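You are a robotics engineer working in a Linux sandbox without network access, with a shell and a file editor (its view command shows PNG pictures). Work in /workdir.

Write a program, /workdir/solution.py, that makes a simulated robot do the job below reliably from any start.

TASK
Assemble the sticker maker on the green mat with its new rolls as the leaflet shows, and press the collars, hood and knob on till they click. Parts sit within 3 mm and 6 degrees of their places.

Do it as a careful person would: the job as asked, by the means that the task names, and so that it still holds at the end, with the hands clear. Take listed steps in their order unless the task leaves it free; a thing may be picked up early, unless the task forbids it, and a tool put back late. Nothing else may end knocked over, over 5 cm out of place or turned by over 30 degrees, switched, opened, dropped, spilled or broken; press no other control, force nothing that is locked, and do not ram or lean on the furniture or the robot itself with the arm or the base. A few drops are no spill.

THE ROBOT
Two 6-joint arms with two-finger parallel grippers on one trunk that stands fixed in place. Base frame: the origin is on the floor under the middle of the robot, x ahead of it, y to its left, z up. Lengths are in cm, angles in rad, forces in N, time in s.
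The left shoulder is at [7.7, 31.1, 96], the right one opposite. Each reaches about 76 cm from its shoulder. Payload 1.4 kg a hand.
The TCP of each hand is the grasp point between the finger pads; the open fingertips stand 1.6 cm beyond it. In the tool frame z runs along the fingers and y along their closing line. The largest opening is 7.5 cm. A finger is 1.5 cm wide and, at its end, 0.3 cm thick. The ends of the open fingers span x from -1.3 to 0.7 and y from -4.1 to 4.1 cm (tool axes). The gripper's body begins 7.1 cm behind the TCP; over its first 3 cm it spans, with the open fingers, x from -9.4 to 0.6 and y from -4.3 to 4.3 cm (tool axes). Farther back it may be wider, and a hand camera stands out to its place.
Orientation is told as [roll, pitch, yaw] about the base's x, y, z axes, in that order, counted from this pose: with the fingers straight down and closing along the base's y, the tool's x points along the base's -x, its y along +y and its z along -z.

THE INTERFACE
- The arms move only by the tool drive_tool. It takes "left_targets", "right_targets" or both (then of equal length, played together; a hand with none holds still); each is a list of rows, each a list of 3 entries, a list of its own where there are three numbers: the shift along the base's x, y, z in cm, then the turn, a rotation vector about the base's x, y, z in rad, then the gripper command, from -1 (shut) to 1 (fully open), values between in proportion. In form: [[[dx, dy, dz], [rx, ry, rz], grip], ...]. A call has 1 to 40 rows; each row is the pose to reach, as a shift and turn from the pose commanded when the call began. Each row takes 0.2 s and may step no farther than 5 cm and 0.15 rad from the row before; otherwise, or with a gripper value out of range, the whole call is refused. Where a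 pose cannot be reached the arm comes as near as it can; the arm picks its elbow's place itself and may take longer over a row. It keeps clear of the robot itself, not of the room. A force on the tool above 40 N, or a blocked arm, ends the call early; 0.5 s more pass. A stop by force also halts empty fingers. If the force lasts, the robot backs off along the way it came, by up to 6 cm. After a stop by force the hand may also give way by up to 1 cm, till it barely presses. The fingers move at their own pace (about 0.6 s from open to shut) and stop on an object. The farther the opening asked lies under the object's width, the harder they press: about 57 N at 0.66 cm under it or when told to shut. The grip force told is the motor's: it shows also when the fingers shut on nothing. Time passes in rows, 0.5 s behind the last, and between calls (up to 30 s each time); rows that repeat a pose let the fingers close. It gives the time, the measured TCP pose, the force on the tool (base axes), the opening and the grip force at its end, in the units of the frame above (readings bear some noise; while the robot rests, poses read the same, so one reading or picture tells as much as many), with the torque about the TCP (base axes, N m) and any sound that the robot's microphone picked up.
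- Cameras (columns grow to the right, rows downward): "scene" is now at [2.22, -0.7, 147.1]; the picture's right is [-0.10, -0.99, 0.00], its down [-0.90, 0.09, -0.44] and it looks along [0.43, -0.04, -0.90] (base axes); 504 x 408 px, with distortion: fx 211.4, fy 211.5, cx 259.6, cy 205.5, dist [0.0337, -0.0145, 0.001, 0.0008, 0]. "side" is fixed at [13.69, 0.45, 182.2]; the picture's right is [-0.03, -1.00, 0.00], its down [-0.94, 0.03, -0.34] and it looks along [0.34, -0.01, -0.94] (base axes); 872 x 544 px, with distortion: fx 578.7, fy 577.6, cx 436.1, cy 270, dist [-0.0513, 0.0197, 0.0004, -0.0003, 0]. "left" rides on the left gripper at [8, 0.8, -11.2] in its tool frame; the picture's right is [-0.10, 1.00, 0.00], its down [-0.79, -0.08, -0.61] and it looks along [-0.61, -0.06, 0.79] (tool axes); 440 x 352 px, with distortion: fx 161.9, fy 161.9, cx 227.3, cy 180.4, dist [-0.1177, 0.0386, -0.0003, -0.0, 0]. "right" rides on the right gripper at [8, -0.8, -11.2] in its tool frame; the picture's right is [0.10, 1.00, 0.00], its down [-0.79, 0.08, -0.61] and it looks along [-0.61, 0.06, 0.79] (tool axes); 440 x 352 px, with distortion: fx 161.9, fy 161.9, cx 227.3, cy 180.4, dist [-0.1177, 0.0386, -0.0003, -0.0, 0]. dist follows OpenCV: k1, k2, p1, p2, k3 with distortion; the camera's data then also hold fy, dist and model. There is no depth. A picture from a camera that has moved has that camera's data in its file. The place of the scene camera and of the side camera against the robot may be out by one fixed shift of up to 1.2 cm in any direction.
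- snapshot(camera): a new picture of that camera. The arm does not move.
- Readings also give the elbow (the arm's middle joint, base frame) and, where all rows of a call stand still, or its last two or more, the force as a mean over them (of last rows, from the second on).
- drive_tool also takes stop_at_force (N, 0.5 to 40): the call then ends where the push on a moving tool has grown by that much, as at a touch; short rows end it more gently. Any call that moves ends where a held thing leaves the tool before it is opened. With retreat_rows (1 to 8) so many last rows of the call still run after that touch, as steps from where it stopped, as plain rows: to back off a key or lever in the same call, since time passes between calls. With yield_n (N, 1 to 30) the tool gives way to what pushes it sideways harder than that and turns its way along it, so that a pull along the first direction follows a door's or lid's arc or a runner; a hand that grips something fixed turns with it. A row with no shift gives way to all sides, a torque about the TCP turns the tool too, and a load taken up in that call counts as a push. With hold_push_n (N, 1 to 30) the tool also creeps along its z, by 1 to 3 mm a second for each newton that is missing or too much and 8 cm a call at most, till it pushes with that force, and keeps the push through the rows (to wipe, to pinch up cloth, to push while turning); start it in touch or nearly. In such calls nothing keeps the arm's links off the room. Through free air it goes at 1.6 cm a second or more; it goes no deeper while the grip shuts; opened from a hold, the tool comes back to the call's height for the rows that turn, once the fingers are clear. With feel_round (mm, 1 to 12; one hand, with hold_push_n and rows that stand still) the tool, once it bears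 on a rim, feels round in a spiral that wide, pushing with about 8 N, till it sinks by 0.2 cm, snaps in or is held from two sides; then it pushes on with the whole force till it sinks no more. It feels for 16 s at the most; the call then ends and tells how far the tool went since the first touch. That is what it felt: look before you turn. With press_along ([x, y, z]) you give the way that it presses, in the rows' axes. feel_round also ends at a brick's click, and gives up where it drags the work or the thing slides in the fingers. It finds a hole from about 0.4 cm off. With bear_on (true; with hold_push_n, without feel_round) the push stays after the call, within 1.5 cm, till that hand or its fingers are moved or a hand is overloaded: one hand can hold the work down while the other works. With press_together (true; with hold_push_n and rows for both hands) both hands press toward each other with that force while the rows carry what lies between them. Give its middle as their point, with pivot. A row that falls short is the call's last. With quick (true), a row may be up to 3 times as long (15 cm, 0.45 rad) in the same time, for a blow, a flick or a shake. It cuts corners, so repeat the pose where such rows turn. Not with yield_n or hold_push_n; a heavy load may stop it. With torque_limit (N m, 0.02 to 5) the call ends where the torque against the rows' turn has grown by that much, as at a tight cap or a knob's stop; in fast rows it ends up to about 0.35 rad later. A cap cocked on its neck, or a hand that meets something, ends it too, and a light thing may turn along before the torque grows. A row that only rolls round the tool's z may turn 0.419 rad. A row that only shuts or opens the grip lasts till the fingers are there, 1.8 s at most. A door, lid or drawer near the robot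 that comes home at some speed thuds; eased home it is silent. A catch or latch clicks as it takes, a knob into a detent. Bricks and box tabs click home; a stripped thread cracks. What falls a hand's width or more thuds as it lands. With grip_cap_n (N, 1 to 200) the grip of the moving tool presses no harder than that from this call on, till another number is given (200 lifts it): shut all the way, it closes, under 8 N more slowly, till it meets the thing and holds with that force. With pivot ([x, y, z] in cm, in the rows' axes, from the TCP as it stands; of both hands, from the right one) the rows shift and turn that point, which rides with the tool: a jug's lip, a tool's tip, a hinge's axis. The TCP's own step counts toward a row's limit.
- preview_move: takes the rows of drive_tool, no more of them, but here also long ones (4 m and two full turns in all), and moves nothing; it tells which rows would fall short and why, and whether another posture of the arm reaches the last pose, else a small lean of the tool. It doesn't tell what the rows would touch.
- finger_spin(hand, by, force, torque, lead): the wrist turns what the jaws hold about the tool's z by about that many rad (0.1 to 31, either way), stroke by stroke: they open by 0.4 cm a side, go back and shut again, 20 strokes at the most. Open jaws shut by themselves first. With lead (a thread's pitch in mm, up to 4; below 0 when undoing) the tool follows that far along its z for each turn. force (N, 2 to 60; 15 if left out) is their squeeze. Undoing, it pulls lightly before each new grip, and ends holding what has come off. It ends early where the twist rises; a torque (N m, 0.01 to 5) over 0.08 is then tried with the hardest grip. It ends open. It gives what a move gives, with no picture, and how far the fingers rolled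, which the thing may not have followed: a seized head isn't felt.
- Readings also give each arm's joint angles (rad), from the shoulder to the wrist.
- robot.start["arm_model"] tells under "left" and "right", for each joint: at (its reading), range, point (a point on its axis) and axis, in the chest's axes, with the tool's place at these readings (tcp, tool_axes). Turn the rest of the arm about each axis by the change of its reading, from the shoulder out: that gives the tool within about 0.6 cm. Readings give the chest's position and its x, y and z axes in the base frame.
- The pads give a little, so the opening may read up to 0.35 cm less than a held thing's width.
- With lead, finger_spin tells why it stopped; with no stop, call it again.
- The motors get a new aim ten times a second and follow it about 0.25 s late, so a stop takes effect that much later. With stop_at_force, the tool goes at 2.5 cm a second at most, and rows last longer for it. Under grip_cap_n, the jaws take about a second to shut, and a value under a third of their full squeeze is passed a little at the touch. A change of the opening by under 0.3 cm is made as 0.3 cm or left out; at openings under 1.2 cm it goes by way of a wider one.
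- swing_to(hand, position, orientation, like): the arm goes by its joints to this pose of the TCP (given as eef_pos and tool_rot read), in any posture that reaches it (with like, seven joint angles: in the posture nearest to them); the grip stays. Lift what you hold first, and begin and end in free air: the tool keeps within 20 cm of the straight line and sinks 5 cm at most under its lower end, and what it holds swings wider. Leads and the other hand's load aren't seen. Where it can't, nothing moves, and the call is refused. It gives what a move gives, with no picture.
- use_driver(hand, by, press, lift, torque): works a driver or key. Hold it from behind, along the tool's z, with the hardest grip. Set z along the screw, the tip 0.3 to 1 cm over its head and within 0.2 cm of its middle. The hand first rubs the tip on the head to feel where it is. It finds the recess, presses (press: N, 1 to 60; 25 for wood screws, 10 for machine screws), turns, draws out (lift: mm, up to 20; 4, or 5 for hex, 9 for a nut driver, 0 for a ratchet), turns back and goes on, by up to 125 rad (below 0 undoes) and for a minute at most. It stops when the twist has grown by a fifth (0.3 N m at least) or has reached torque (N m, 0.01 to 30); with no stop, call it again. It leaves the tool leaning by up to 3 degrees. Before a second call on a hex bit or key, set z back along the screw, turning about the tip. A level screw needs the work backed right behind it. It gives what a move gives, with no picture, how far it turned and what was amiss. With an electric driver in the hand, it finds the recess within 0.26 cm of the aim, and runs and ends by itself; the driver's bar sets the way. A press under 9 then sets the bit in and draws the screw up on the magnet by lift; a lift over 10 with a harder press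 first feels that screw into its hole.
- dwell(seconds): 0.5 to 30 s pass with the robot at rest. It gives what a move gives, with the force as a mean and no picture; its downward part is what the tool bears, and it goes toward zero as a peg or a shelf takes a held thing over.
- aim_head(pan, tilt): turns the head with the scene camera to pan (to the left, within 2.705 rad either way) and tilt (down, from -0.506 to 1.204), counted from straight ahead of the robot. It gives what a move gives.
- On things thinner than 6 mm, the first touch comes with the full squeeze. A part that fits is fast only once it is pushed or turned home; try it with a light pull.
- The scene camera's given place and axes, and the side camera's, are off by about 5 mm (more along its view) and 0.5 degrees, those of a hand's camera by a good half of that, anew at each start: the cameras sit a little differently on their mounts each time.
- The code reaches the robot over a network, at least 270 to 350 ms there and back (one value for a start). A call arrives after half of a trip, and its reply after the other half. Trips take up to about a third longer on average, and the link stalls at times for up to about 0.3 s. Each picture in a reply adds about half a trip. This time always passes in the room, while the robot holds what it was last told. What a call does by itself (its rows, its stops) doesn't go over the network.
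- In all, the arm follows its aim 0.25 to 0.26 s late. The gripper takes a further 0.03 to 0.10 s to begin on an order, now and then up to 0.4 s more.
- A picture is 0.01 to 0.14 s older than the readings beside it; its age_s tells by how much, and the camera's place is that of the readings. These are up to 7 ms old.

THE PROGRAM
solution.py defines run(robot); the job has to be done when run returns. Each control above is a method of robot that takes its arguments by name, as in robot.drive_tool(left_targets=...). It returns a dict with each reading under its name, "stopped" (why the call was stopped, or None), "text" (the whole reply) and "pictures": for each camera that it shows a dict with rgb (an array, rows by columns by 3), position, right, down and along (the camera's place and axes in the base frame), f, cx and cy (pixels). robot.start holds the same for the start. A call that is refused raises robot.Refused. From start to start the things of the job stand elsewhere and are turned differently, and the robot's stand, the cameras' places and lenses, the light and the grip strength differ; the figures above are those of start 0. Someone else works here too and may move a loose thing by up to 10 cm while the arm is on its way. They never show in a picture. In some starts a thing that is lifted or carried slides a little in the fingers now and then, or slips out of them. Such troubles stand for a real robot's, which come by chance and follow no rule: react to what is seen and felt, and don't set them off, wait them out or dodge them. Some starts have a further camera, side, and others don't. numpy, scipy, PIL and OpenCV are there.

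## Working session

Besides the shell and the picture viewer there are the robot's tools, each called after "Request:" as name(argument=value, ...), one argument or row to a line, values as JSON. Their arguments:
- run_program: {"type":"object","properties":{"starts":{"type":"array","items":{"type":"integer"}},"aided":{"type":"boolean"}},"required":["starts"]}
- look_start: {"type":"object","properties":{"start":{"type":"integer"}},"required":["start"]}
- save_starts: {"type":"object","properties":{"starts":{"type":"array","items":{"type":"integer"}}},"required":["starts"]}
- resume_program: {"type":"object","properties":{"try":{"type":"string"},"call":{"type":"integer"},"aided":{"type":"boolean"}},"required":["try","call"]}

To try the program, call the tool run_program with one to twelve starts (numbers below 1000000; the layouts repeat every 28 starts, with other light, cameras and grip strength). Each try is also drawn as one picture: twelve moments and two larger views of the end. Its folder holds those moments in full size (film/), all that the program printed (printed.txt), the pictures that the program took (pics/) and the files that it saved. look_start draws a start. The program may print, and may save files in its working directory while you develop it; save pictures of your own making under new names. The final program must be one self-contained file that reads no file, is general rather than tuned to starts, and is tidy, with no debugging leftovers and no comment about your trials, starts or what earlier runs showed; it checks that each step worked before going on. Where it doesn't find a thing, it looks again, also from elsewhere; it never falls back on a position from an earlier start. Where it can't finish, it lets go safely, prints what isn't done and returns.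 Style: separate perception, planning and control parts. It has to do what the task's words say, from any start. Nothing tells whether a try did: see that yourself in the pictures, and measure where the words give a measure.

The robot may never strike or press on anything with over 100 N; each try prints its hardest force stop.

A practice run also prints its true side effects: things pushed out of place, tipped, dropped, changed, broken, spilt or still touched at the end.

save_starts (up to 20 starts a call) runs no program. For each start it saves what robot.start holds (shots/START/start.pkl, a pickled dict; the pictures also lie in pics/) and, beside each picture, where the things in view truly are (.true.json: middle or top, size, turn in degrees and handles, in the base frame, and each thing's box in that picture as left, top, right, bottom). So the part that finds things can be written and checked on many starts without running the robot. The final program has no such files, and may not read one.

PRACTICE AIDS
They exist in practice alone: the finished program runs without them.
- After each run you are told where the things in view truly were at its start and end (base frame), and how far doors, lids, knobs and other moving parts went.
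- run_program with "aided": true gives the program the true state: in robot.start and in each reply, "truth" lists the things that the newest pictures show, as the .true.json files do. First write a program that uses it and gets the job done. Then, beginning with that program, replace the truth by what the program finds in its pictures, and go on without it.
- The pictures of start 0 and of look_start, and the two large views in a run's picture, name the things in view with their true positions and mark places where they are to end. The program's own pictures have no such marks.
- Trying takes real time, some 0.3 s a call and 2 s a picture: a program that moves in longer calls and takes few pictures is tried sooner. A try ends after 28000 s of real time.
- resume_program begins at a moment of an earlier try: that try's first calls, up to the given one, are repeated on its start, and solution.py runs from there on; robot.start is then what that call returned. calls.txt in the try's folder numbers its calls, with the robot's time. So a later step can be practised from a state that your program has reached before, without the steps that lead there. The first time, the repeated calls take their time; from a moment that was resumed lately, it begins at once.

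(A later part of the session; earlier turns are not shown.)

```bash
cd /workdir/src; cat 70_skills.py
```

```text
# =============================================================================================
# Control: looking, picking, setting down and fitting
# =============================================================================================

# Viewpoints of the left hand as target x, y and yaw; the right hand's are mirrored.
SURVEYS = ([(-7, 27, 0), (9, 27, 0), (0, 32, 1.2), (0, 14, -1.2), (10, 6, -.4), (-8, 4, -.4), (-2, -2, -1.5)],
           [(-15, 36, .8), (2, 40, .3), (17, 34, .2), (18, 16, -.2), (17, 0, -.5), (2, 12, 0), (-15, 14, -1.2),
            (-15, -2, -1.2)])
PARKED = np.array([24., 47., 98.])
PRESS_FORCES = (7, 13, 19, 25, 31)
# Where a part is aimed in turn, from where its pin is seen, until it goes on.
AIMS = [(far * np.cos(2.5 * k), far * np.sin(2.5 * k), 0) for k, far in enumerate([0] * 2 + [.12] * 5 + [.2] * 6)]


class Load:
    """A held part, with its pose in the tool's frame and the fingers' opening on it."""

    def __init__(self, part, frame, hold, width):
        self.part, self.frame, self.width = part, frame, width
        self.origin, self.hold_width = part.frame, hold.width
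        self.tries = self.misses = 0  # at fitting it, and at pressing it onto its pin
        self.clicks = np.inf  # those heard before the last try
        self.slid = False

    @property
    def hold(self):
        return Hold(inverse(self.frame), self.hold_width, 0)

    @property
    def patience(self):
        """How often it is tried before it is gripped anew. The guide is hard to set down."""
        return 3 if self.part.kind == 'guide' else 1 if self.slid else 2


def between_pads(kind, held, hold):
    """The held pose with a small part's axis squared to the pads and centred between them."""
    if kind in LARGE:
        return held
    gripped = UP * apply(hold.frame, .8 * UP)[2]
    square = [0, 1, 0] if abs(hold.frame[2, 1]) > .5 else [1, 0, 1]
    turn = turn_onto(held[:3, 2], unit(held[:3, 2] * square)) @ held[:3, :3]
    return pose(turn, apply(held, gripped) * [1, 0, 1] - turn @ gripped)


class Worker:
    """Works with one hand at a time, while the other waits at its side of the table."""

    def __init__(self, robot):
        self.robot, self.scene = robot, Scene()
        self.arms = [Arm(robot, name) for name in SIDES]
        self.arm = None

    @property
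    def load(self):
        return self.arm.load if self.arm else None

    # ---- Moving about ----

    def balls(self):
        opening = max(self.arm.width, (self.arm.grip + 1) * FULL_OPENING / 2)
        balls = gripper_balls(round(opening, 1), self.arm.side)
        return np.r_[balls, part_balls(self.load.part.kind, self.load.frame)] if self.load else balls

    def travel(self, goal):
        """Goes to a pose over the top of things, by a higher way if one falls short; tells if it got there."""
        lowest = 4. if self.load else 11.
        return any(self.arm.swing(safe_route(self.arm, goal, self.balls(), self.scene.hazards(), lowest + more))
                   for more in (0, 4, 8))

    def go_above(self, tool, least):
        if not self.travel(raised(tool, self.balls(), self.scene.obstacles(), least)):
            self.arm.shunned.append(tool)
            raise Mishap('the %s hand does not get where it should' % self.arm.name)

    def rise(self, by):
        self.arm.move(shifted(self.arm.pose, by * UP), 2.)

    def park(self):
        if self.arm:
            self.travel(self.arm.model.from_base @ pose(tool_turn(0), PARKED * [1, self.arm.side, 1]))
            self.arm = None

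    def use(self, arm):
        if arm is not self.arm:
            self.park()
            self.arm = arm

    def use_loaded(self):
        """Turns to the hand that holds a part; tells whether one does."""
        for arm in self.arms:
            if arm.load:
                self.use(arm)
        return self.load is not None

    # ---- Looking ----

    def picture(self):
        held = [(self.load.part.shape, self.arm.pose @ self.load.frame)] if self.load else []
        return self.arm.look(self.scene.things() + held)

    def look(self):
        """Takes a picture, and checks the held part and the loose ones against it."""
        view = self.picture()
        if self.load:
            self.check_load(view)
            opaque = [solid for solid in self.load.part.shape if solid is not HOOD_SHELL]
            view.blocked |= silhouette(view, [(opaque, self.tool_in(view) @ self.load.frame)])
        if view.on_grid:
            self.scene.add(view)
        return view

    def tool_in(self, view):
        return view.frame @ inverse(self.arm.mount)

    def check_grip(self):
        if self.load and self.arm.width < self.load.width - min(.4, .6 * self.load.width):
            part, self.arm.load = self.load.part, None
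            self.scene.lose(part, self.arm.pose[:3, 3])
            raise Mishap('the %s slipped out of the fingers' % part.kind)

    def check_load(self, view):
        """Follows the held part if it has slid in the fingers."""
        self.check_grip()
        slide = slide_in_hand(self.load.part.kind, self.load.frame, view, self.arm.mount, self.scene.things())
        if slide.any():
            print('The %s has slid in the fingers.' % self.load.part.kind)
            self.load.frame = shifted(self.load.frame, slide)
        self.load.slid |= slide.any() or self.arm.width < self.load.width - .06
        self.note('inhand', slide, self.load, view)

    def note(self, *facts):
        pass

    def look_at(self, target, yaw, far):
        tool = viewpoint(self.arm, np.asarray(target, float), yaw, far, self.balls(), self.scene.hazards())
        return self.look() if tool is not None and self.travel(tool) else None

    def survey(self, arm, targets):
        self.use(arm)
        arm.aim_opening(FULL_OPENING)
        views = [self.look_at([x, y * arm.side, 0], yaw * arm.side, 26) for x, y, yaw in targets]
        return [view for view in views if view]

    def look_around(self, arm, point, far):
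        """Pictures of a place from three directions."""
        self.use(arm)
        if not self.load:
            arm.aim_opening(FULL_OPENING)
        bearing = np.arctan2(*(point - arm.shoulder)[1::-1])
        for turn in (-.7, 0, .7):
            self.look_at(np.r_[point[:2], 1.], bearing + turn, far)

    def nearest_first(self, point):
        """The arms in the order in which they are handy for a look at a point."""
        return sorted(self.arms, key=lambda arm: reach_to(point, [arm]) - (arm is self.arm) * (40 if self.load else 4))

    def find(self, part):
        """Looks for a lost part where it last was, and then all over the table with the free hands."""
        part.searches += 1
        looks = [partial(self.survey, arm, targets) for targets in SURVEYS[::-1] for arm in self.arms if not arm.load]
        if part.last_seen is not None:
            looks[:0] = [partial(self.look_around, arm, part.last_seen, 26) for arm in self.nearest_first(part.last_seen)]
        for look in looks:
            look()
            if self.scene.find(part):
                part.searches = 0
                return True
        return False

    def inspect(self, part):
        """A closer look at a part that leans or lies, if it has not had one there; tells whether it took it."""
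        if is_upright(part.frame) or part.inspected == part.valid_from:
            return False
        part.inspected = part.valid_from
        middle = apply(part.frame, middle_of(part.kind))
        self.look_around(self.nearest_first(middle)[0], middle, 17)
        if not self.scene.find(part) and part.frame is not None:
            self.scene.lose(part)
        return True

    def refit(self, part, view):
        """Brings a resting part's pose up to date from a close picture; tells how far that moved it."""
        if part.lost:
            raise Mishap('the %s has been moved' % part.kind)
        views, before = [view], part.frame
        if view.on_grid and not is_upright(before):
            views = varied_views(view, self.scene.views[part.valid_from:-1], before[:3, 3])
        is_base = part is self.scene.base
        shape, others = self.scene.outline(part), self.scene.beside(part)
        faint = self.scene.faint(part)
        least = (.27 if faint else .38) * (1 if view.on_grid else .7)
        fit = followed(shape, before, views, others, least + .07)
        self.note('refit', part, twist_between(before, fit.frame), fit, view)
        if fit.count < (100 if is_base else 6):
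            raise Mishap('the %s is not to be seen from here' % part.kind)
        if fit.support < least and not (is_base and faint and stands_out(shape, fit, views, others)):
            self.scene.lose(part)
            raise Mishap('the %s is not where it was' % part.kind)
        if not is_base or fit.count > 200:
            part.frame = fit.frame
        return length(part.frame[:3, 3] - before[:3, 3])

    # ---- Handling ----

    def approach(self, part, grip, height, within, tries):
        """Settles by a height over a grip, which is given in the part's frame; tells what is left."""
        tool = part.frame @ grip
        if clearance(tool, self.balls(), self.scene.obstacles(part)) < -.15:
            raise Mishap('there is no room to take the %s as it lies' % part.kind)
        off = self.arm.settle(shifted(tool, height * UP), within, tries)
        if tries and off > .6:
            raise Mishap('the hand does not get to the %s' % part.kind)
        return off

    def pick(self, part, leg):
        arm, hold = leg.arm, leg.hold
        self.use(arm)
        spin = inverse(part.frame) @ leg.take
        grip = spin @ hold.frame
        arm.aim_opening(hold.width + 2 * FINGER_GAP)
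        self.go_above(leg.take @ hold.frame, 3.5)
        if self.refit(part, self.look()) > 1:
            raise Mishap('the %s has shifted' % part.kind)
        arm.move(shifted(part.frame @ grip, 2.5 * UP), 2.)
        self.refit(part, self.look())
        self.approach(part, grip, 1.2, .15, 2)
        self.approach(part, grip, 0, .12, 3)
        for _ in range(3):
            self.refit(part, self.look())
            seen, left = (self.approach(part, grip, 0, .15, tries) for tries in (0, 2))
            if max(seen, left) < .25:
                break
        self.note('grasp', twist_between(arm.pose, part.frame @ grip))
        if left > .3:
            raise Mishap('the hand does not get to the %s' % part.kind)
        if part.kind == 'guide' and not is_upright(part.frame):
            arm.steer(part.frame @ grip, .3)
        arm.set_opening(0)
        if not max(hold.width - .55, .03) < arm.width < hold.width + .3:
            self.scene.lose(part)
            raise Mishap('the fingers did not shut on the %s' % part.kind)
        view = self.picture()
        rest = refined(self.scene.outline(part), part.frame, [view], self.scene.things(part)).frame
        held = between_pads(part.kind, inverse(self.tool_in(view)) @ rest @ spin, hold)
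        self.note('held', twist_between(inverse(hold.frame), held), twist_between(inverse(self.tool_in(view)) @ rest @ spin, held), arm.width)
        arm.load = Load(part, held, hold, arm.width)
        part.frame, part.held = None, True
        self.rise(2.5)
        self.look()

    def tool_for(self, frame, height=0.):
        """The tool's pose that has the held part by this height above a pose."""
        return shifted(frame, height * UP) @ inverse(self.load.frame)

    def let_go(self, load):
        self.arm.load = None
        self.arm.set_opening(load.hold_width + 2 * FINGER_GAP)
        self.rise(5.)

    def put_down(self, frame):
        part, arm = self.load.part, self.arm
        self.go_above(self.tool_for(frame), 1.5)
        self.look()
        arm.settle(self.tool_for(frame, .7), .15, 3)
        self.look()
        arm.settle(self.tool_for(frame, .35), .15, 2)
        arm.move(self.tool_for(frame, -.15), .2)
        rest = arm.pose @ self.load.frame
        axis = UP if tilt_of(frame) < 1 else unit(rest[:3, 2] * [1, 1, 0])
        turn = turn_onto(rest[:3, 2], axis) @ rest[:3, :3] if part.kind in ROUND else frame[:3, :3]
        spot = apply(rest, middle_of(part.kind) * (tilt_of(frame) > 1))[:2]
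        self.scene.set_down(part, rested(part.kind, turn[None], spot[None], [])[0])
        self.let_go(self.load)
        self.refit(part, self.look())

    def offset_from(self, frame):
        """How far the held part lies beside a pose, and how high above it."""
        offset = (self.arm.pose @ self.load.frame)[:3, 3] - frame[:3, 3]
        return length(offset[:2]), offset[2]

    def sink_to(self, frame, height):
        self.arm.steer(self.tool_for(frame), max(self.offset_from(frame)[1] - height, 0))

    def has_clicked(self):
        return self.arm.clicks > self.load.clicks

    def press(self, forces, deepest=np.inf):
        """Pushes down ever harder, until the held part clicks or has sunk that deep, and eases off."""
        arm, lead, start = self.arm, np.zeros(6), self.arm.pose @ self.load.frame
        for goal in [arm.lead_for(force, start[:3, 3]) for force in forces]:
            lead = goal * arm.lean(goal - lead)
            self.note('press', arm.clicks, round(self.offset_from(start)[1], 2))
            if self.has_clicked() or self.offset_from(start)[1] < -deepest:
                break
        arm.lean(-lead)

    def feel_on(self, step, seat):
        """Sets the held part on the tip of its pin, again and again till it sinks; tells whether it has.

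        The joints have play, so only a picture at the touch tells where the part is.
        """
        base, load, pressed = self.scene.base, self.load, False
        for looks_left in range(8, -1, -1):
            self.refit(base, self.look())
            beside, height = self.offset_from(base.frame @ seat)
            self.note('touch', twist_between(base.frame @ seat, self.arm.pose @ load.frame))
            if height < step.entry - .25 or not looks_left:
                return height < step.entry - .25 and beside < .35
            aim = base.frame @ shifted(seat, AIMS[load.misses % len(AIMS)])
            pressed = self.offset_from(aim)[0] < .2 and height < step.entry + .35 and not pressed
            if pressed:
                self.press((1.5, 2.7, 4), .35)
                load.misses += 1
            else:
                self.note('peck', load.misses)
                self.arm.peck(self.tool_for(aim), np.clip(height - step.entry - .12, 0, .3), step.kind not in LARGE)
            if step.clicks and self.has_clicked():
                return True

    def thread(self, step, seat):
        """Gets the held part's bore over its pin; the seat is given in the base's frame."""
        base = self.scene.base
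        for _ in range(self.load.patience + 1):
            if self.arm.settle(self.tool_for(base.frame @ seat, step.clear + 1.1), .15, 3) > .7:
                raise Mishap('the hand does not get to the place of the %s' % step.kind)
            self.refit(base, self.look())
            for height in (step.clear + .65, step.clear + .25, step.entry - .4):
                self.sink_to(base.frame @ seat, height)
            if self.feel_on(step, seat):
                return
            self.rise(1.5 + step.clear - step.entry)
        raise Mishap('the %s does not go onto its place' % step.kind)

    def lower_onto(self, step, seat):
        for height in np.linspace(self.offset_from(seat)[1], 0, int(step.entry / 1.3) + 2)[1:]:
            self.sink_to(seat, height)
        self.note('lowered', twist_between(seat, self.arm.pose @ self.load.frame))

    def leave_on(self, step, load):
        load.part.frame, load.part.seat, load.part.held = None, step.seat, False
        self.let_go(load)

    def click_home(self, step, seat):
        """Presses a threaded part until its click is heard; tells whether it was."""
        for _ in range(3):
            if not self.has_clicked():
                self.lower_onto(step, seat)
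            if not self.has_clicked():
                self.press(PRESS_FORCES)
            self.note('pressed', twist_between(seat, self.arm.pose @ self.load.frame))
            if self.has_clicked():
                return True
            self.look()
        return False

    def slide_home(self, step, seat):
        """Takes a threaded part down and lets go; tells whether it is seen to sit."""
        arm, load = self.arm, self.load
        for force in (3, 7, 11):
            self.lower_onto(step, seat)
            if self.offset_from(seat)[1] > .15:
                self.press([force])
            self.note('pressed', twist_between(seat, self.arm.pose @ self.load.frame))
            self.leave_on(step, load)
            gap = self.gap_under(load.part, self.look())
            if gap < .25:
                return True
            arm.settle(shifted(seat, gap * UP) @ inverse(load.frame), .12, 4)
            arm.set_opening(0)
            arm.load, load.part.seat, load.part.held = load, None, True
            self.check_grip()
        return False

    def fit(self, step, seat):
        """Puts the held part on its seat, which is given in the base's frame.

        A part that has clicked is left there, whatever else has gone amiss.
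        """
        base, load = self.scene.base, self.load
        self.go_above(self.tool_for(base.frame @ seat), step.clear + 1.5)
        if self.refit(base, self.look()) > 1:
            raise Mishap('the base has shifted')
        load.tries, load.clicks = load.tries + 1, self.arm.clicks
        try:
            self.thread(step, seat)
            if not (self.click_home if step.clicks else self.slide_home)(step, base.frame @ seat):
                raise Mishap('the %s does not go home' % step.kind)
        finally:
            if step.clicks and self.arm.clicks > load.clicks:
                self.leave_on(step, load)

    def gap_under(self, part, view):
        """How high a part is seen to stand above its seat."""
        seat = self.scene.frame_of(part)
        others = [thing for thing in self.scene.things(part) if thing[0] is not SHAPES['hood']]
        fits = [fit_edges(part.shape, shifted(seat, gap * UP), [view], [.07, .07, .3, .02, .02, .02], others, (4, 3, 2, 1.5, 1.5))
                for gap in (0, .6, 1.2, 1.8, 2.4, 3.)]
        fit = max(fits, key=lambda fit: fit.support + .1 * (fit is fits[0]))
        self.note('seated', part, twist_between(seat, fit.frame), fit, view, [round(f.support, 2) for f in fits])
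        if fit.support < .25:
            self.scene.lose(part)
            raise Mishap('the %s does not sit in its place' % part.kind)
        return fit.frame[2, 3] - seat[2, 3]

    def set_aside(self):
        """Puts the held part down on a free spot of the mat, at worst just as it hangs in the fingers.

        While the base is lost, only the spot that the part came from is known to be free.
        """
        part, here = self.load.part, self.arm.pose @ self.load.frame
        if self.scene.base.lost:
            return self.put_down(self.load.origin)
        frames, costs = relay_poses(self.scene, part, here[:3, 3], False)
        choices = [lookalikes(part.kind, frame) for frame in [self.load.origin, *frames]]
        costs = np.repeat([3., *costs], [len(choice) for choice in choices])
        frame = plan_held(self.scene, part, np.concatenate(choices), self.arm, self.load.hold, costs)
        if frame is None:
            turns = about(2, np.radians([0, -30, 30])) @ here[:3, :3]
            frames, costs = free_poses(part.kind, turns, self.scene.things() + self.scene.furniture, 20, 4., here[:3, 3])
            frame = plan_held(self.scene, part, frames, self.arm, self.load.hold, costs) if len(frames) else None
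        self.put_down(self.load.origin if frame is None else frame)

    def recover(self):
        """Gets the hand clear after a mishap, with the part still in it if it has not slipped out."""
        if self.arm is None:
            return
        self.arm.shunned.append(self.arm.pose)
        for attempt in range(4):
            try:
                self.check_grip()
                if self.load and attempt > 1:
                    self.scene.lose(self.load.part, self.arm.pose[:3, 3])
                    self.arm.load = None
                if not self.load and self.arm.grip < -.99:
                    self.arm.set_opening(max(self.arm.width, 1.) + 2 * FINGER_GAP)
                least = 5. if self.load and self.load.tries else 1.
                self.arm.move(raised(self.arm.pose, self.balls(), self.scene.obstacles(), least), 2.)
                return
            except Mishap as mishap:
                print('Note: %s.' % mishap)


# =============================================================================================
# Control: the job
# =============================================================================================

class Assembler(Worker):

    def find_table(self):
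        """Parks the hands, finds the mat and surveys what lies on and around it."""
        for arm in self.arms:
            arm.swing([pose(tool_turn(0), PARKED * [1, arm.side, 1])])
        for aim in (None, (0, 1.1), (.3, 1.), (-.3, 1.)):
            if aim:
                self.robot.aim_head(pan=aim[0], tilt=aim[1])
            mat, greenness = find_mat(View(self.robot.snapshot(camera='scene')['pictures']['scene']))
            if greenness > .3:
                break
        else:
            raise Impasse('the green mat is not to be seen')
        self.scene = Scene()
        self.scene.furniture.append(([TRUNK], inverse(mat)))
        for arm in self.arms:
            arm.model = ArmModel(arm.side, mat)
        for arm in self.arms:
            views = self.survey(arm, SURVEYS[0])
            arm.mount = fit_mount(arm.told_mount, views, arm.width)[0]
        leaflet = find_leaflet(self.scene.views)
        self.scene.furniture += [leaflet] if leaflet else []
        for part in self.scene.parts:
            self.scene.find(part)
        return True

    def find_lost(self, needed):
        """Looks for the lost parts. The job can go on without those that it does not need yet."""
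        for part in self.scene.parts:
            if part.lost and not part.searches and not self.use_loaded():
                self.find(part)
        for kind in ('base', needed):
            parts = [part for part in self.scene.parts if part.kind == kind and part.seat is None]
            while all(part.lost for part in parts) and not self.find(parts[0]):
                if self.use_loaded():
                    self.set_aside()
                elif parts[0].searches > 2:
                    raise Impasse('the %s is not to be found' % kind)

    def seat_base(self):
        """Moves the bare base if it is badly placed."""
        self.find_lost('base')
        if self.use_loaded():
            self.set_aside()
            return False
        goals, costs = base_goals(self.scene, self.arms)
        leg = plan_leg(self.scene, self.scene.base, goals, self.arms, costs) if len(goals) else None
        if leg:
            self.note('leg', self.scene.base, leg)
            self.pick(self.scene.base, leg)
            self.put_down(leg.put)
        return True

    def stand_up(self, step):
        """Brings a round part that leans or lies one carry nearer to standing; tells whether none is left.

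        The way to a far part is open only while the base is bare.
        """
        self.find_lost('base')
        if self.use_loaded():
            self.set_aside()
            return False
        for part in self.scene.loose(step.kind):
            if part.kind in ROUND and not is_upright(part.frame):
                if self.inspect(part):
                    return False
                leg = plan_leg(self.scene, part, self.scene.goals(step), self.arms)
                if leg:
                    self.note('leg', part, leg)
                    self.pick(part, leg)
                    self.put_down(leg.put)
                    return False
        return True

    def advance(self, step):
        """One carry toward a step; tells whether that has done it."""
        scene = self.scene
        if scene.fitted(step):
            return True
        self.find_lost(step.kind)
        if self.use_loaded():
            put = plan_held(scene, self.load.part, scene.goals(step), self.arm, self.load.hold)
            if put is None or self.load.tries >= self.load.patience:
                self.set_aside()
                return False
        else:
            if any(self.inspect(part) for part in scene.loose(step.kind)):
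                return False
            legs = [(plan_leg(scene, part, scene.goals(step), self.arms), part) for part in scene.loose(step.kind)]
            if not any(leg for leg, _ in legs):
                raise Impasse('there is no way to take the %s to its place' % step.kind)
            leg, part = min([pair for pair in legs if pair[0]], key=lambda pair: pair[0].cost)
            self.note('leg', part, leg)
            seat = inverse(scene.base.frame) @ leg.put
            self.pick(part, leg)
            if not leg.last:
                self.put_down(leg.put)
                return False
            if scene.base.lost:
                raise Mishap('the base has been moved')
            put = scene.base.frame @ seat
        self.fit(step, inverse(scene.base.frame) @ put)
        return True

    def persist(self, action, *arguments):
        """Repeats an action until it is done, getting over mishaps."""
        for _ in range(20):
            try:
                if action(*arguments):
                    return
            except (Mishap, np.linalg.LinAlgError) as mishap:
                print('Note: %s.' % mishap)
                self.recover()
        raise Impasse('too much went amiss')

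    def assemble(self):
        self.persist(self.find_table)
        self.persist(self.seat_base)
        for step in STEPS:
            self.persist(self.stand_up, step)
        self.persist(self.seat_base)
        for step in STEPS:
            self.persist(self.advance, step)

    def withdraw(self):
        """Sets down what the hand may still hold, and takes the hand clear."""
        if self.use_loaded():
            self.set_aside()
        self.park()
        return True


def run(robot):
    assembler = Assembler(robot)
    for stage in (assembler.assemble, lambda: assembler.persist(assembler.withdraw)):
        try:
            stage()
        except Impasse as impasse:
            print('Cannot go on: %s.' % impasse)
    undone = [step.kind for step in STEPS if not assembler.scene.fitted(step)]
    print('Not fitted: %s.' % ', '.join(undone) if undone else 'The sticker maker is assembled.')
```

```bash
cd /workdir/src; cat 40_finding.py
```

```text
# =============================================================================================
# Perception: finding the parts
# =============================================================================================

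# Colours as hue range (degrees) and least saturation, once the mat has given the white balance.
HUES = {'mat': (180, 230, .2), 'wood': (280, 330, .2), 'pink': (0, 30, .3), 'purple': (38, 70, .35),
        'blue': (110, 165, .17), 'green': (215, 245, .5), 'yellow': (265, 290, .6), 'orange': (291, 315, .6)}
LABELS = {name: k + 1 for k, name in enumerate([*HUES, 'white', 'grey'])}
GREY_AGAINST_MAT = np.array([.33, .17])
PAINT = {'base': [('pink', SHAPES['base'][:1])],
         'hood': [('pink', [HOOD_BAR]), ('grey', [HOOD_SHELL])],
         'adhesive roll': [('orange', SHAPES['adhesive roll'])],
         'backing roll': [('blue', SHAPES['backing roll'])],
         'spool': [('green', SHAPES['spool'])],
         'knob': [('purple', SHAPES['knob'])],
         'guide': [('yellow', [SHAPES['guide'][0]._replace(low=HOLDER.high)])],
         'collar': [('white', SHAPES['collar'])],
         'roller': [('grey', SHAPES['roller'])]}
# Heights over the ground at which a part's colour is looked for, and the blob's radius there.
SLICES = {'base': ([1.], 7.), 'hood': ([6.3], 1.2), 'adhesive roll': ([2.], 2.5),
          'backing roll': ([2.], 2.5), 'spool': ([2.1], 1.6), 'knob': ([1.], 1.6),
          'guide': ([2.6, .2], 1.), 'collar': ([.6], 1.2), 'roller': ([1.], 1.1)}
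ROUND = ('roller', 'spool', 'adhesive roll', 'backing roll', 'collar', 'knob')
ENDS_ALIKE = ('roller', 'adhesive roll', 'backing roll', 'collar', 'guide')
LARGE = ('base', 'hood')
SEARCH_AREA = ((-20., 24.), (-50., 50.))


def middle_of(kind):
    return UP * max(solid.high for solid in SHAPES[kind]) / 2


def about_middle(kind, turns):
    return pose(turns, middle_of(kind) - turns @ middle_of(kind))


def lookalikes(kind, frame):
    """The poses of a part that cannot be told from this one."""
    turns = about(2, np.radians(np.arange(0, 360, 10))) if kind in ROUND else np.eye(3)[None]
    if kind == 'guide':
        turns = about(2, [0, np.pi])
    return frame @ about_middle(kind, turns)


def colour_labels(view, mat_colour):
    light = np.log(cv2.GaussianBlur(view.rgb, (0, 0), .6) + np.float32(10)) - np.log(mat_colour + 10)
    red, blue = np.moveaxis(light[..., [0, 2]] - light[..., 1:2] - GREY_AGAINST_MAT, -1, 0)
    hue, saturation = np.degrees(np.arctan2(blue, red)) % 360, np.hypot(red, blue)
    labels = np.zeros(hue.shape, np.uint8)
    labels[(saturation < .17) & (light.mean(2) > .45)] = LABELS['white']
    labels[(saturation < .17) & (light.mean(2) < .35)] = LABELS['grey']
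    for name, (low, high, least) in HUES.items():
        labels[(hue > low) & (hue < high) & (saturation > least)] = LABELS[name]
    return labels


def silhouette(view, things):
    """Mask of the pixels that the things, given as (shape, pose), may cover."""
    mask = np.zeros(view.blocked.shape, np.uint8)
    for shape, frame in things:
        for solid in shape:
            points = apply(frame, volume_points([solid], 2., -.25))
            local = apply(inverse(view.frame), points)
            points = points[local[:, 2] > .45 * length(local)]
            if len(points) > 2:
                cv2.fillConvexPoly(mask, cv2.convexHull(np.round(view.project(points)).astype(np.int32)), 1)
    return mask > 0


def colour_votes(sights, colour, points):
    """How much the points are seen in the colour, and how much they are seen at all.

    A sight is a view with a mask of the pixels that tell nothing. With no colour given, any but
    the ground's will do.
    """
    hits, seen = np.zeros((2,) + points.shape[:-1])
    for view, unknown in sights:
        offset, uv = points - view.eye, view.project(points)
        far = length(offset)
        shown = view.shows(uv, 1) & (offset @ view.frame[:3, 2] > .45 * far) & (offset[..., 2] < -.2 * far)
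        columns, rows = np.moveaxis(np.where(shown[..., None], uv + .5, 0).astype(int), -1, 0)
        weight = (shown & ~unknown[rows, columns]) * np.minimum((25 / far) ** 2, 1)
        label = view.labels[rows, columns]
        bare = (label == LABELS['mat']) | (label == LABELS['wood'])
        hit = label == LABELS[colour] if colour else ~bare
        seen += weight * np.where(hit | bare, 1, .3)
        hits += weight * hit
    return hits, seen


def colour_match(paint, frames, sights):
    """The share of a part that is seen in the colours of its paint, for a stack of poses."""
    shares = []
    for colour, solids in paint:
        size = max(2 * max(solid[2:-2]) for solid in solids)
        local = volume_points(solids, max(.8, size / 11), .15)
        hits, seen = colour_votes(sights, colour, apply(frames, local))
        shares.append(hits.sum(1) / (seen.sum(1) + .05 * len(local)))
    return np.mean(shares, 0)


def ground_height(points, things):
    """Height of the table, the mat or a large flat part under each point."""
    height = np.where((abs(points[..., :2]) <= MAT_HALF).all(-1), 0, -MAT_THICKNESS)
    for shape, frame in things:
        slab = shape[0]
        if isinstance(slab, Box) and slab.half_y > 5:
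            local = (points[..., :2] - frame[:2, 3]) @ frame[:2, :2]
            height = np.where((abs(local) <= slab[2:4]).all(-1), frame[2, 3] + slab.high, height)
    return height


def rested(kind, turns, spots, things):
    """Poses in which the part, turned so and with its middle over the spots, touches the ground."""
    local = volume_points(SHAPES[kind][:3], 3. if kind in LARGE else .6) - middle_of(kind)
    points = apply(pose(turns, np.c_[spots, np.zeros(len(spots))]), local)
    height = (ground_height(points, things) - points[..., 2]).max(1)
    return pose(turns, np.c_[spots, height] - turns @ middle_of(kind))


def resting_turns(kind, spot):
    """The ways in which a part may rest at a spot: upright, lying, or leaning on the mat's edge."""
    half_turn = about(2, np.radians(np.arange(0, 180, 15)))
    if kind in LARGE:
        return [np.r_[half_turn, about(2, np.pi) @ half_turn]]
    lying = half_turn @ about(0, np.pi / 2)
    if kind == 'guide':
        return [half_turn, lying]
    families = [np.eye(3)[None], lying] + [about(2, np.pi) @ lying] * (kind not in ENDS_ALIKE)
    for axis in (0, 1):
        if abs(abs(spot[axis]) - MAT_HALF[axis]) < 3.5:
            hinge = np.cross(UP, np.eye(3)[axis] * np.sign(spot[axis]))
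            families += [rotation(np.outer(np.radians(leans), hinge)) for leans in ((12, 18, 24), (31, 38, 46))]
    return families


def likely_spots(kind, sights, things, count):
    """Places where the views agree on a blob of the part's colour and size."""
    cell, (heights, radius) = .4, SLICES[kind]
    grid = np.stack(np.meshgrid(*(np.arange(*span, cell) for span in SEARCH_AREA), [0.], indexing='ij'), -1)[:, :, 0]
    ground, score = ground_height(grid, things), 0
    for height in heights:
        hits, seen = colour_votes(sights, PAINT[kind][0][0], grid + UP * (ground + height)[..., None])
        share = hits / (seen + .1)
        inner, outer = (cv2.GaussianBlur(share, (0, 0), k * radius / cell) for k in (.5, 1.5))
        score = np.maximum(score, inner - outer)
    reach = 2 * int(1.2 * radius / cell) + 1
    peaks = (score == cv2.dilate(score, np.ones((reach, reach), np.uint8))) & (score > max(.06, .35 * score.max()))
    return grid[peaks][np.argsort(-score[peaks])[:count], :2]


def closest_sights(sights, point, count=6):
    def nearness(sight):
        view, unknown = sight
        uv = view.project(point)
        shown = view.shows(uv) and not unknown[int(uv[1]), int(uv[0])]
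        return (.1 + shown) * max(unit(point - view.eye) @ view.frame[:3, 2] - .45, 0) ** .3 / length(point - view.eye)
    return sorted(sights, key=nearness, reverse=True)[:count]


def varied_views(first, others, point, count=4):
    """A view, and close ones of the others that show a point from unlike directions."""
    def novelty(view):
        return min(length(unit(view.eye - point) - unit(v.eye - point)) for v in views) / length(view.eye - point)

    views, close = [first], [view for view, _ in closest_sights([(v, v.blocked) for v in others], point, 9)]
    while len(views) < min(count, len(close) + 1):
        views.append(max(close, key=novelty))
    return views


def colour_pose(kind, paint, turns, spot, sights, things):
    """The pose near a spot, turned in about one of these ways, that fills the part's colour best."""
    spots = np.tile(spot, (len(turns), 1))
    moves = np.mgrid[-1:2, -1:2, -1:2].reshape(3, -1).T[np.argsort(np.arange(27) != 13)]
    for step, keep in [(2., 8), (1.3, 6)] * (kind in LARGE) + [(.8, 4), (.7, 3), (.5, 2), (.3, 2), (.2, 1), (.1, 1)]:
        tried_turns = (about(2, moves[:, 2] * min(step, .8) * .15) @ turns[:, None]).reshape(-1, 3, 3)
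        tried_spots = (spots[:, None] + moves[:, :2] * step).reshape(-1, 2)
        frames = rested(kind, tried_turns, tried_spots, things)
        match = colour_match(paint, frames, sights).reshape(len(turns), -1)
        kept = np.argsort(-match.max(1))[:keep]
        best = kept * len(moves) + match.argmax(1)[kept]
        turns, spots = tried_turns[best], tried_spots[best]
    return frames[best[0]], match.max()


def is_upright(frame):
    return tilt_of(frame) < .05


def refined(shape, frame, views, things, reaches=(3, 2, 1.5, 1.5), free=False):
    """Fits a resting part to the edges. Its tilt changes only if it leans or is set free, and the views are sure."""
    opaque = [thing for thing in things if thing[0] is not SHAPES['hood']]
    tilts = (abs(np.sin(2 * tilt_of(frame))) > .06 or free) and all(view.on_grid for view in views)
    doubt = np.array([.5, .5, .2, .15, .15, .3] if tilts else [1, 1, .002, .0005, .0005, .3])
    fit = fit_edges(shape, frame, views, doubt, opaque, reaches, .4 if shape[0][2] > 5 else .25)
    if isinstance(shape[0], Cylinder):
        turn = turn_onto(frame[:3, 2], fit.frame[:3, 2]) @ frame[:3, :3]
        return fit._replace(frame=pose(turn, fit.frame[:3, 3]))
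    return fit


def followed(shape, frame, views, things, enough):
    """Fits a part where it was, and also some way off in case it has been nudged."""
    near, wide = (refined(shape, frame, views, things, reaches) for reaches in ((2, 1.5, 1.5), (5, 4, 3, 2, 1.5, 1.5)))
    fit = wide if wide.support > near.support + .03 else near
    if fit.support > enough:
        return fit
    starts = [*shifted(frame, .5 * about(2, np.radians(np.arange(0, 360, 60)))[:, :, 0]),
              *pose(about(2, [-.1, .1]) @ frame[:3, :3], frame[:3, 3])]
    nudged = max((refined(shape, start, views, things) for start in starts), key=lambda fit: fit.support)
    return nudged if nudged.support > fit.support + .06 else fit


def stands_out(shape, fit, views, things):
    """Whether a weak fit is still far better than those that chance gives beside it."""
    asides = 1.1 * about(2, yaw_of(fit.frame) + np.radians([20, 110, 200, 290]))[:, :, 0]
    chance = np.median([refined(shape, shifted(fit.frame, aside), views, things, (1.5, 1.5)).support for aside in asides])
    return fit.support > max(1.55 * chance, .2)


def sights_for(kind, views, things):
    """The views, each with the pixels that other things cover. The base's plate hides nothing."""
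    if kind != 'hood':
        things = [(SPINDLES + SPINDLE_STUBS if shape is SHAPES['base'] else shape, frame) for shape, frame in things]
    return [(view, silhouette(view, things)) for view in views]


def find_part(kind, shape, views, things, furniture):
    """The likeliest pose of a part of this kind beside the known things, and a score up to 1."""
    sights, wide = sights_for(kind, views, things), (5, 4, 3, 2, 1.5, 1.5)
    paint = PAINT[kind] + [(None, shape)] * 3 * (kind == 'base' and len(shape) > len(SHAPES[kind]))
    best_score, best_frame = 0., None
    for spot in likely_spots(kind, sights, things, 4):
        near = closest_sights(sights, np.r_[spot, 1.])
        close_views = [view for view, _ in near]

        def score_of(fit):
            return fit.support * (1 + 2 * colour_match(paint, fit.frame[None], near)[0]) / 3 * min(fit.count / 15, 1)

        guesses = [colour_pose(kind, paint if is_upright(turns[0]) else [(paint[0][0], SHAPES[kind])], turns, spot, near, things)
                   for turns in resting_turns(kind, spot)]
        frames = [frame for frame, match in guesses if match > .3]
        if kind in LARGE:
            frames += [frame @ flat_pose(0, 0, yaw=np.pi) for frame in frames]
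        if kind == 'guide':
            frames += [frame @ about_middle(kind, about(1, np.pi / 2)) for frame in frames if not is_upright(frame)]
        fits = [refined(shape, frame, close_views, things, wide) for frame in frames]
        if not fits:
            continue
        fit = max(fits, key=lambda fit: score_of(fit) + .04 * is_upright(fit.frame))
        freed = refined(shape, fit.frame, close_views, things, wide, free=True)
        if score_of(freed) > score_of(fit) + .1:
            fit = freed
        middle = apply(fit.frame, middle_of(kind))
        if score_of(fit) > best_score and middle[0] > SEARCH_AREA[0][0] and distance(middle, furniture) > .6:
            best_score, best_frame = score_of(fit), fit.frame
    return best_frame, best_score


def right_way_round(kind, frame, former):
    """Tells the ends of a lying part apart, where they look alike.

    Its top points as it did in its former pose, or else away from the mat that it has toppled off.
    """
    middle = apply(frame, middle_of(kind))[:2]
    way = former[:2, 2] + .3 * unit(middle - np.clip(middle, 3 - MAT_HALF, MAT_HALF - 3))
    if kind in ENDS_ALIKE and tilt_of(frame) > 1 and frame[:2, 2] @ way < 0:
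        return frame @ about_middle(kind, about(1, np.pi))
    return frame


def find_leaflet(views):
    """The leaflet as a slab that leans back from its white foot behind the mat, or None."""
    xs, ys = np.arange(MAT_HALF[0] + 2, 34, .5), np.arange(-60, 60, .5)
    grid = np.stack(np.meshgrid(xs, ys, [-MAT_THICKNESS], indexing='ij'), -1)[:, :, 0]
    hits, seen = colour_votes([(view, view.blocked) for view in views], 'white', grid)
    paper = cv2.morphologyEx((hits > .4 * seen + .02).astype(np.uint8), cv2.MORPH_OPEN, np.ones((3, 9), np.uint8))
    if paper.sum() < 100:
        return None
    front = np.argmax(paper.any(1))
    span = ys[paper[front:front + 8].any(0)]
    sheet = Box(1., 0, 1., max(np.ptp(span) / 2, 21.), -1., 30.)
    return [sheet], pose(about(1, .38), (xs[front] - .5, (span[0] + span[-1]) / 2, -MAT_THICKNESS))


def slide_in_hand(kind, held, view, mount, others):
    """The shift, in the tool's frame, by which a held part is seen to have slid down between the pads."""
    from_world = mount @ inverse(view.frame)
    view = copy(view)
    view.frame = mount
    others = [(shape, from_world @ frame) for shape, frame in others if shape is not SHAPES['hood']]
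    shifts = np.outer(np.arange(0, np.clip(1.6 * middle_of(kind)[2], 1.5, 3), .1), unit(from_world[:3, 2] * [-1, 0, -1]))
    support = np.array([fit_edges(SHAPES[kind], shifted(held, shift), [view], [.03, .02, .03, .003, .01, .003], others,
                                  (1.5, 1.5), .5 if kind in LARGE else .2).support for shift in shifts])
    return shifts[np.argmax(support)] * (support.max() > max(support[0] + .17, .42))


# ---- What is known of the table ----

KIT = ['base', 'hood', 'guide', 'adhesive roll', 'backing roll', 'spool', 'knob', 'collar', 'collar',
       'roller', 'roller']
GROUND = [([Box(0, 0, 200., 200., -20., -MAT_THICKNESS), Box(0, 0, *MAT_HALF, -20., 0)], np.eye(4))]
ANYWHERE = [([Box(2., 0, 22., 50., -1., 8.3)], np.eye(4))]  # the room in which a lost part may be


class Part:
    """A part of the kit. It lies at frame, or sits on the base at seat, or is held or lost."""

    def __init__(self, kind):
        self.kind, self.shape = kind, SHAPES[kind]
        self.frame = self.seat = self.last_seen = None
        self.former, self.held = np.eye(4), False
        self.valid_from, self.inspected, self.searches = 0, None, 0

    @property
    def lost(self):
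        return self.frame is None and self.seat is None and not self.held


class Scene:
    """The parts, the furniture and the views that they are known from."""

    def __init__(self):
        self.parts = [Part(kind) for kind in KIT]
        self.base, self.hood = self.parts[:2]
        self.furniture, self.views, self.holder = [], [], None

    def frame_of(self, part):
        if part.seat is None or self.base.frame is None:
            return part.frame
        return self.base.frame @ part.seat

    def fitted(self, step):
        return any(part.seat is step.seat for part in self.parts)

    def loose(self, kind):
        return [part for part in self.parts if part.kind == kind and part.frame is not None]

    def goals(self, step):
        return lookalikes(step.kind, self.base.frame @ step.seat)

    def things(self, *without):
        frames = [(part, self.frame_of(part)) for part in self.parts if part not in without]
        return [(part.shape, frame) for part, frame in frames if frame is not None]

    def beside(self, part):
        """The things other than a part and what sits on it."""
        return self.things(part, *[p for p in self.parts if part is self.base and p.seat is not None])

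    def obstacles(self, *without):
        return self.things(*without) + self.furniture + GROUND

    def hazards(self):
        """What a travelling hand has to keep clear of."""
        return self.obstacles() + ANYWHERE * any(part.lost for part in self.parts)

    def outline(self, part):
        """A part's shape; the guide's with its holder, the base's with the parts that sit on it."""
        solids = list(part.shape)
        if part.kind == 'guide' and part.frame is not None and self.holder is not None:
            solids += [HOLDER] * bool(length(twist_between(self.holder, part.frame)) < .7)
        for fitted in self.parts:
            if part is self.base and fitted.seat is not None:
                x, y, z = fitted.seat[:3, 3]
                shape = [s._replace(low=s.high) if s is HOOD_SHELL else s for s in fitted.shape]
                solids += [s._replace(x=s.x + x, y=s.y + y, low=s.low + z, high=s.high + z) for s in shape]
        return solids

    def faint(self, part):
        """Whether most edges of a part are those of the clear hood, or are seen through it."""
        return part is self.hood or part is self.base and (self.hood.held or self.hood.seat is not None)

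    def lose(self, part, point=None):
        """Forgets where a part is, and that the views so far could tell."""
        part.last_seen = apply(self.frame_of(part), middle_of(part.kind)) if point is None else point
        self.set_down(part, None)

    def set_down(self, part, frame):
        part.frame, part.seat, part.held, part.valid_from = frame, None, False, len(self.views)
        part.former = part.former if frame is None else frame

    def add(self, view):
        """Takes in a view, and loses the parts that it should show and does not."""
        missing = [part for part in self.parts if part.frame is not None and self.denies(view, part)]
        for part in missing:
            print('The %s is no longer where it was.' % part.kind)
            self.lose(part)
        self.views.append(view)

    def denies(self, view, part):
        colour, solids = PAINT[part.kind][0]
        points = apply(part.frame, volume_points(solids, 2. if part.kind == 'base' else .8, .3))
        if length(points.mean(0) - view.eye) > 36 or view.shows(view.project(points)).mean() < .5:
            return False
        sights = sights_for(part.kind, [view], self.things(part))
        (hits, seen), (mat, _), (wood, _) = (colour_votes(sights, name, points) for name in (colour, 'mat', 'wood'))
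        against = seen - hits if part.kind == 'hood' else mat + wood
        return (seen > 0).mean() > .5 and against.sum() > (.3 if part.kind == 'base' else .75) * seen.sum()

    def find(self, part):
        """Looks for a part in the views that are still valid for it."""
        views = self.views[part.valid_from:][-16:]
        if not views:
            return False
        frame, score = find_part(part.kind, self.outline(part), views, self.beside(part), self.furniture)
        if score < (.27 if self.faint(part) and not self.hood.held else .42) * (.8 if part.searches > 1 else 1):
            return False
        part.frame = part.former = right_way_round(part.kind, frame, part.former)
        if part.kind == 'guide' and self.holder is None and is_upright(frame):
            self.holder = frame
            self.furniture.append(([HOLDER], frame))
        return True
```

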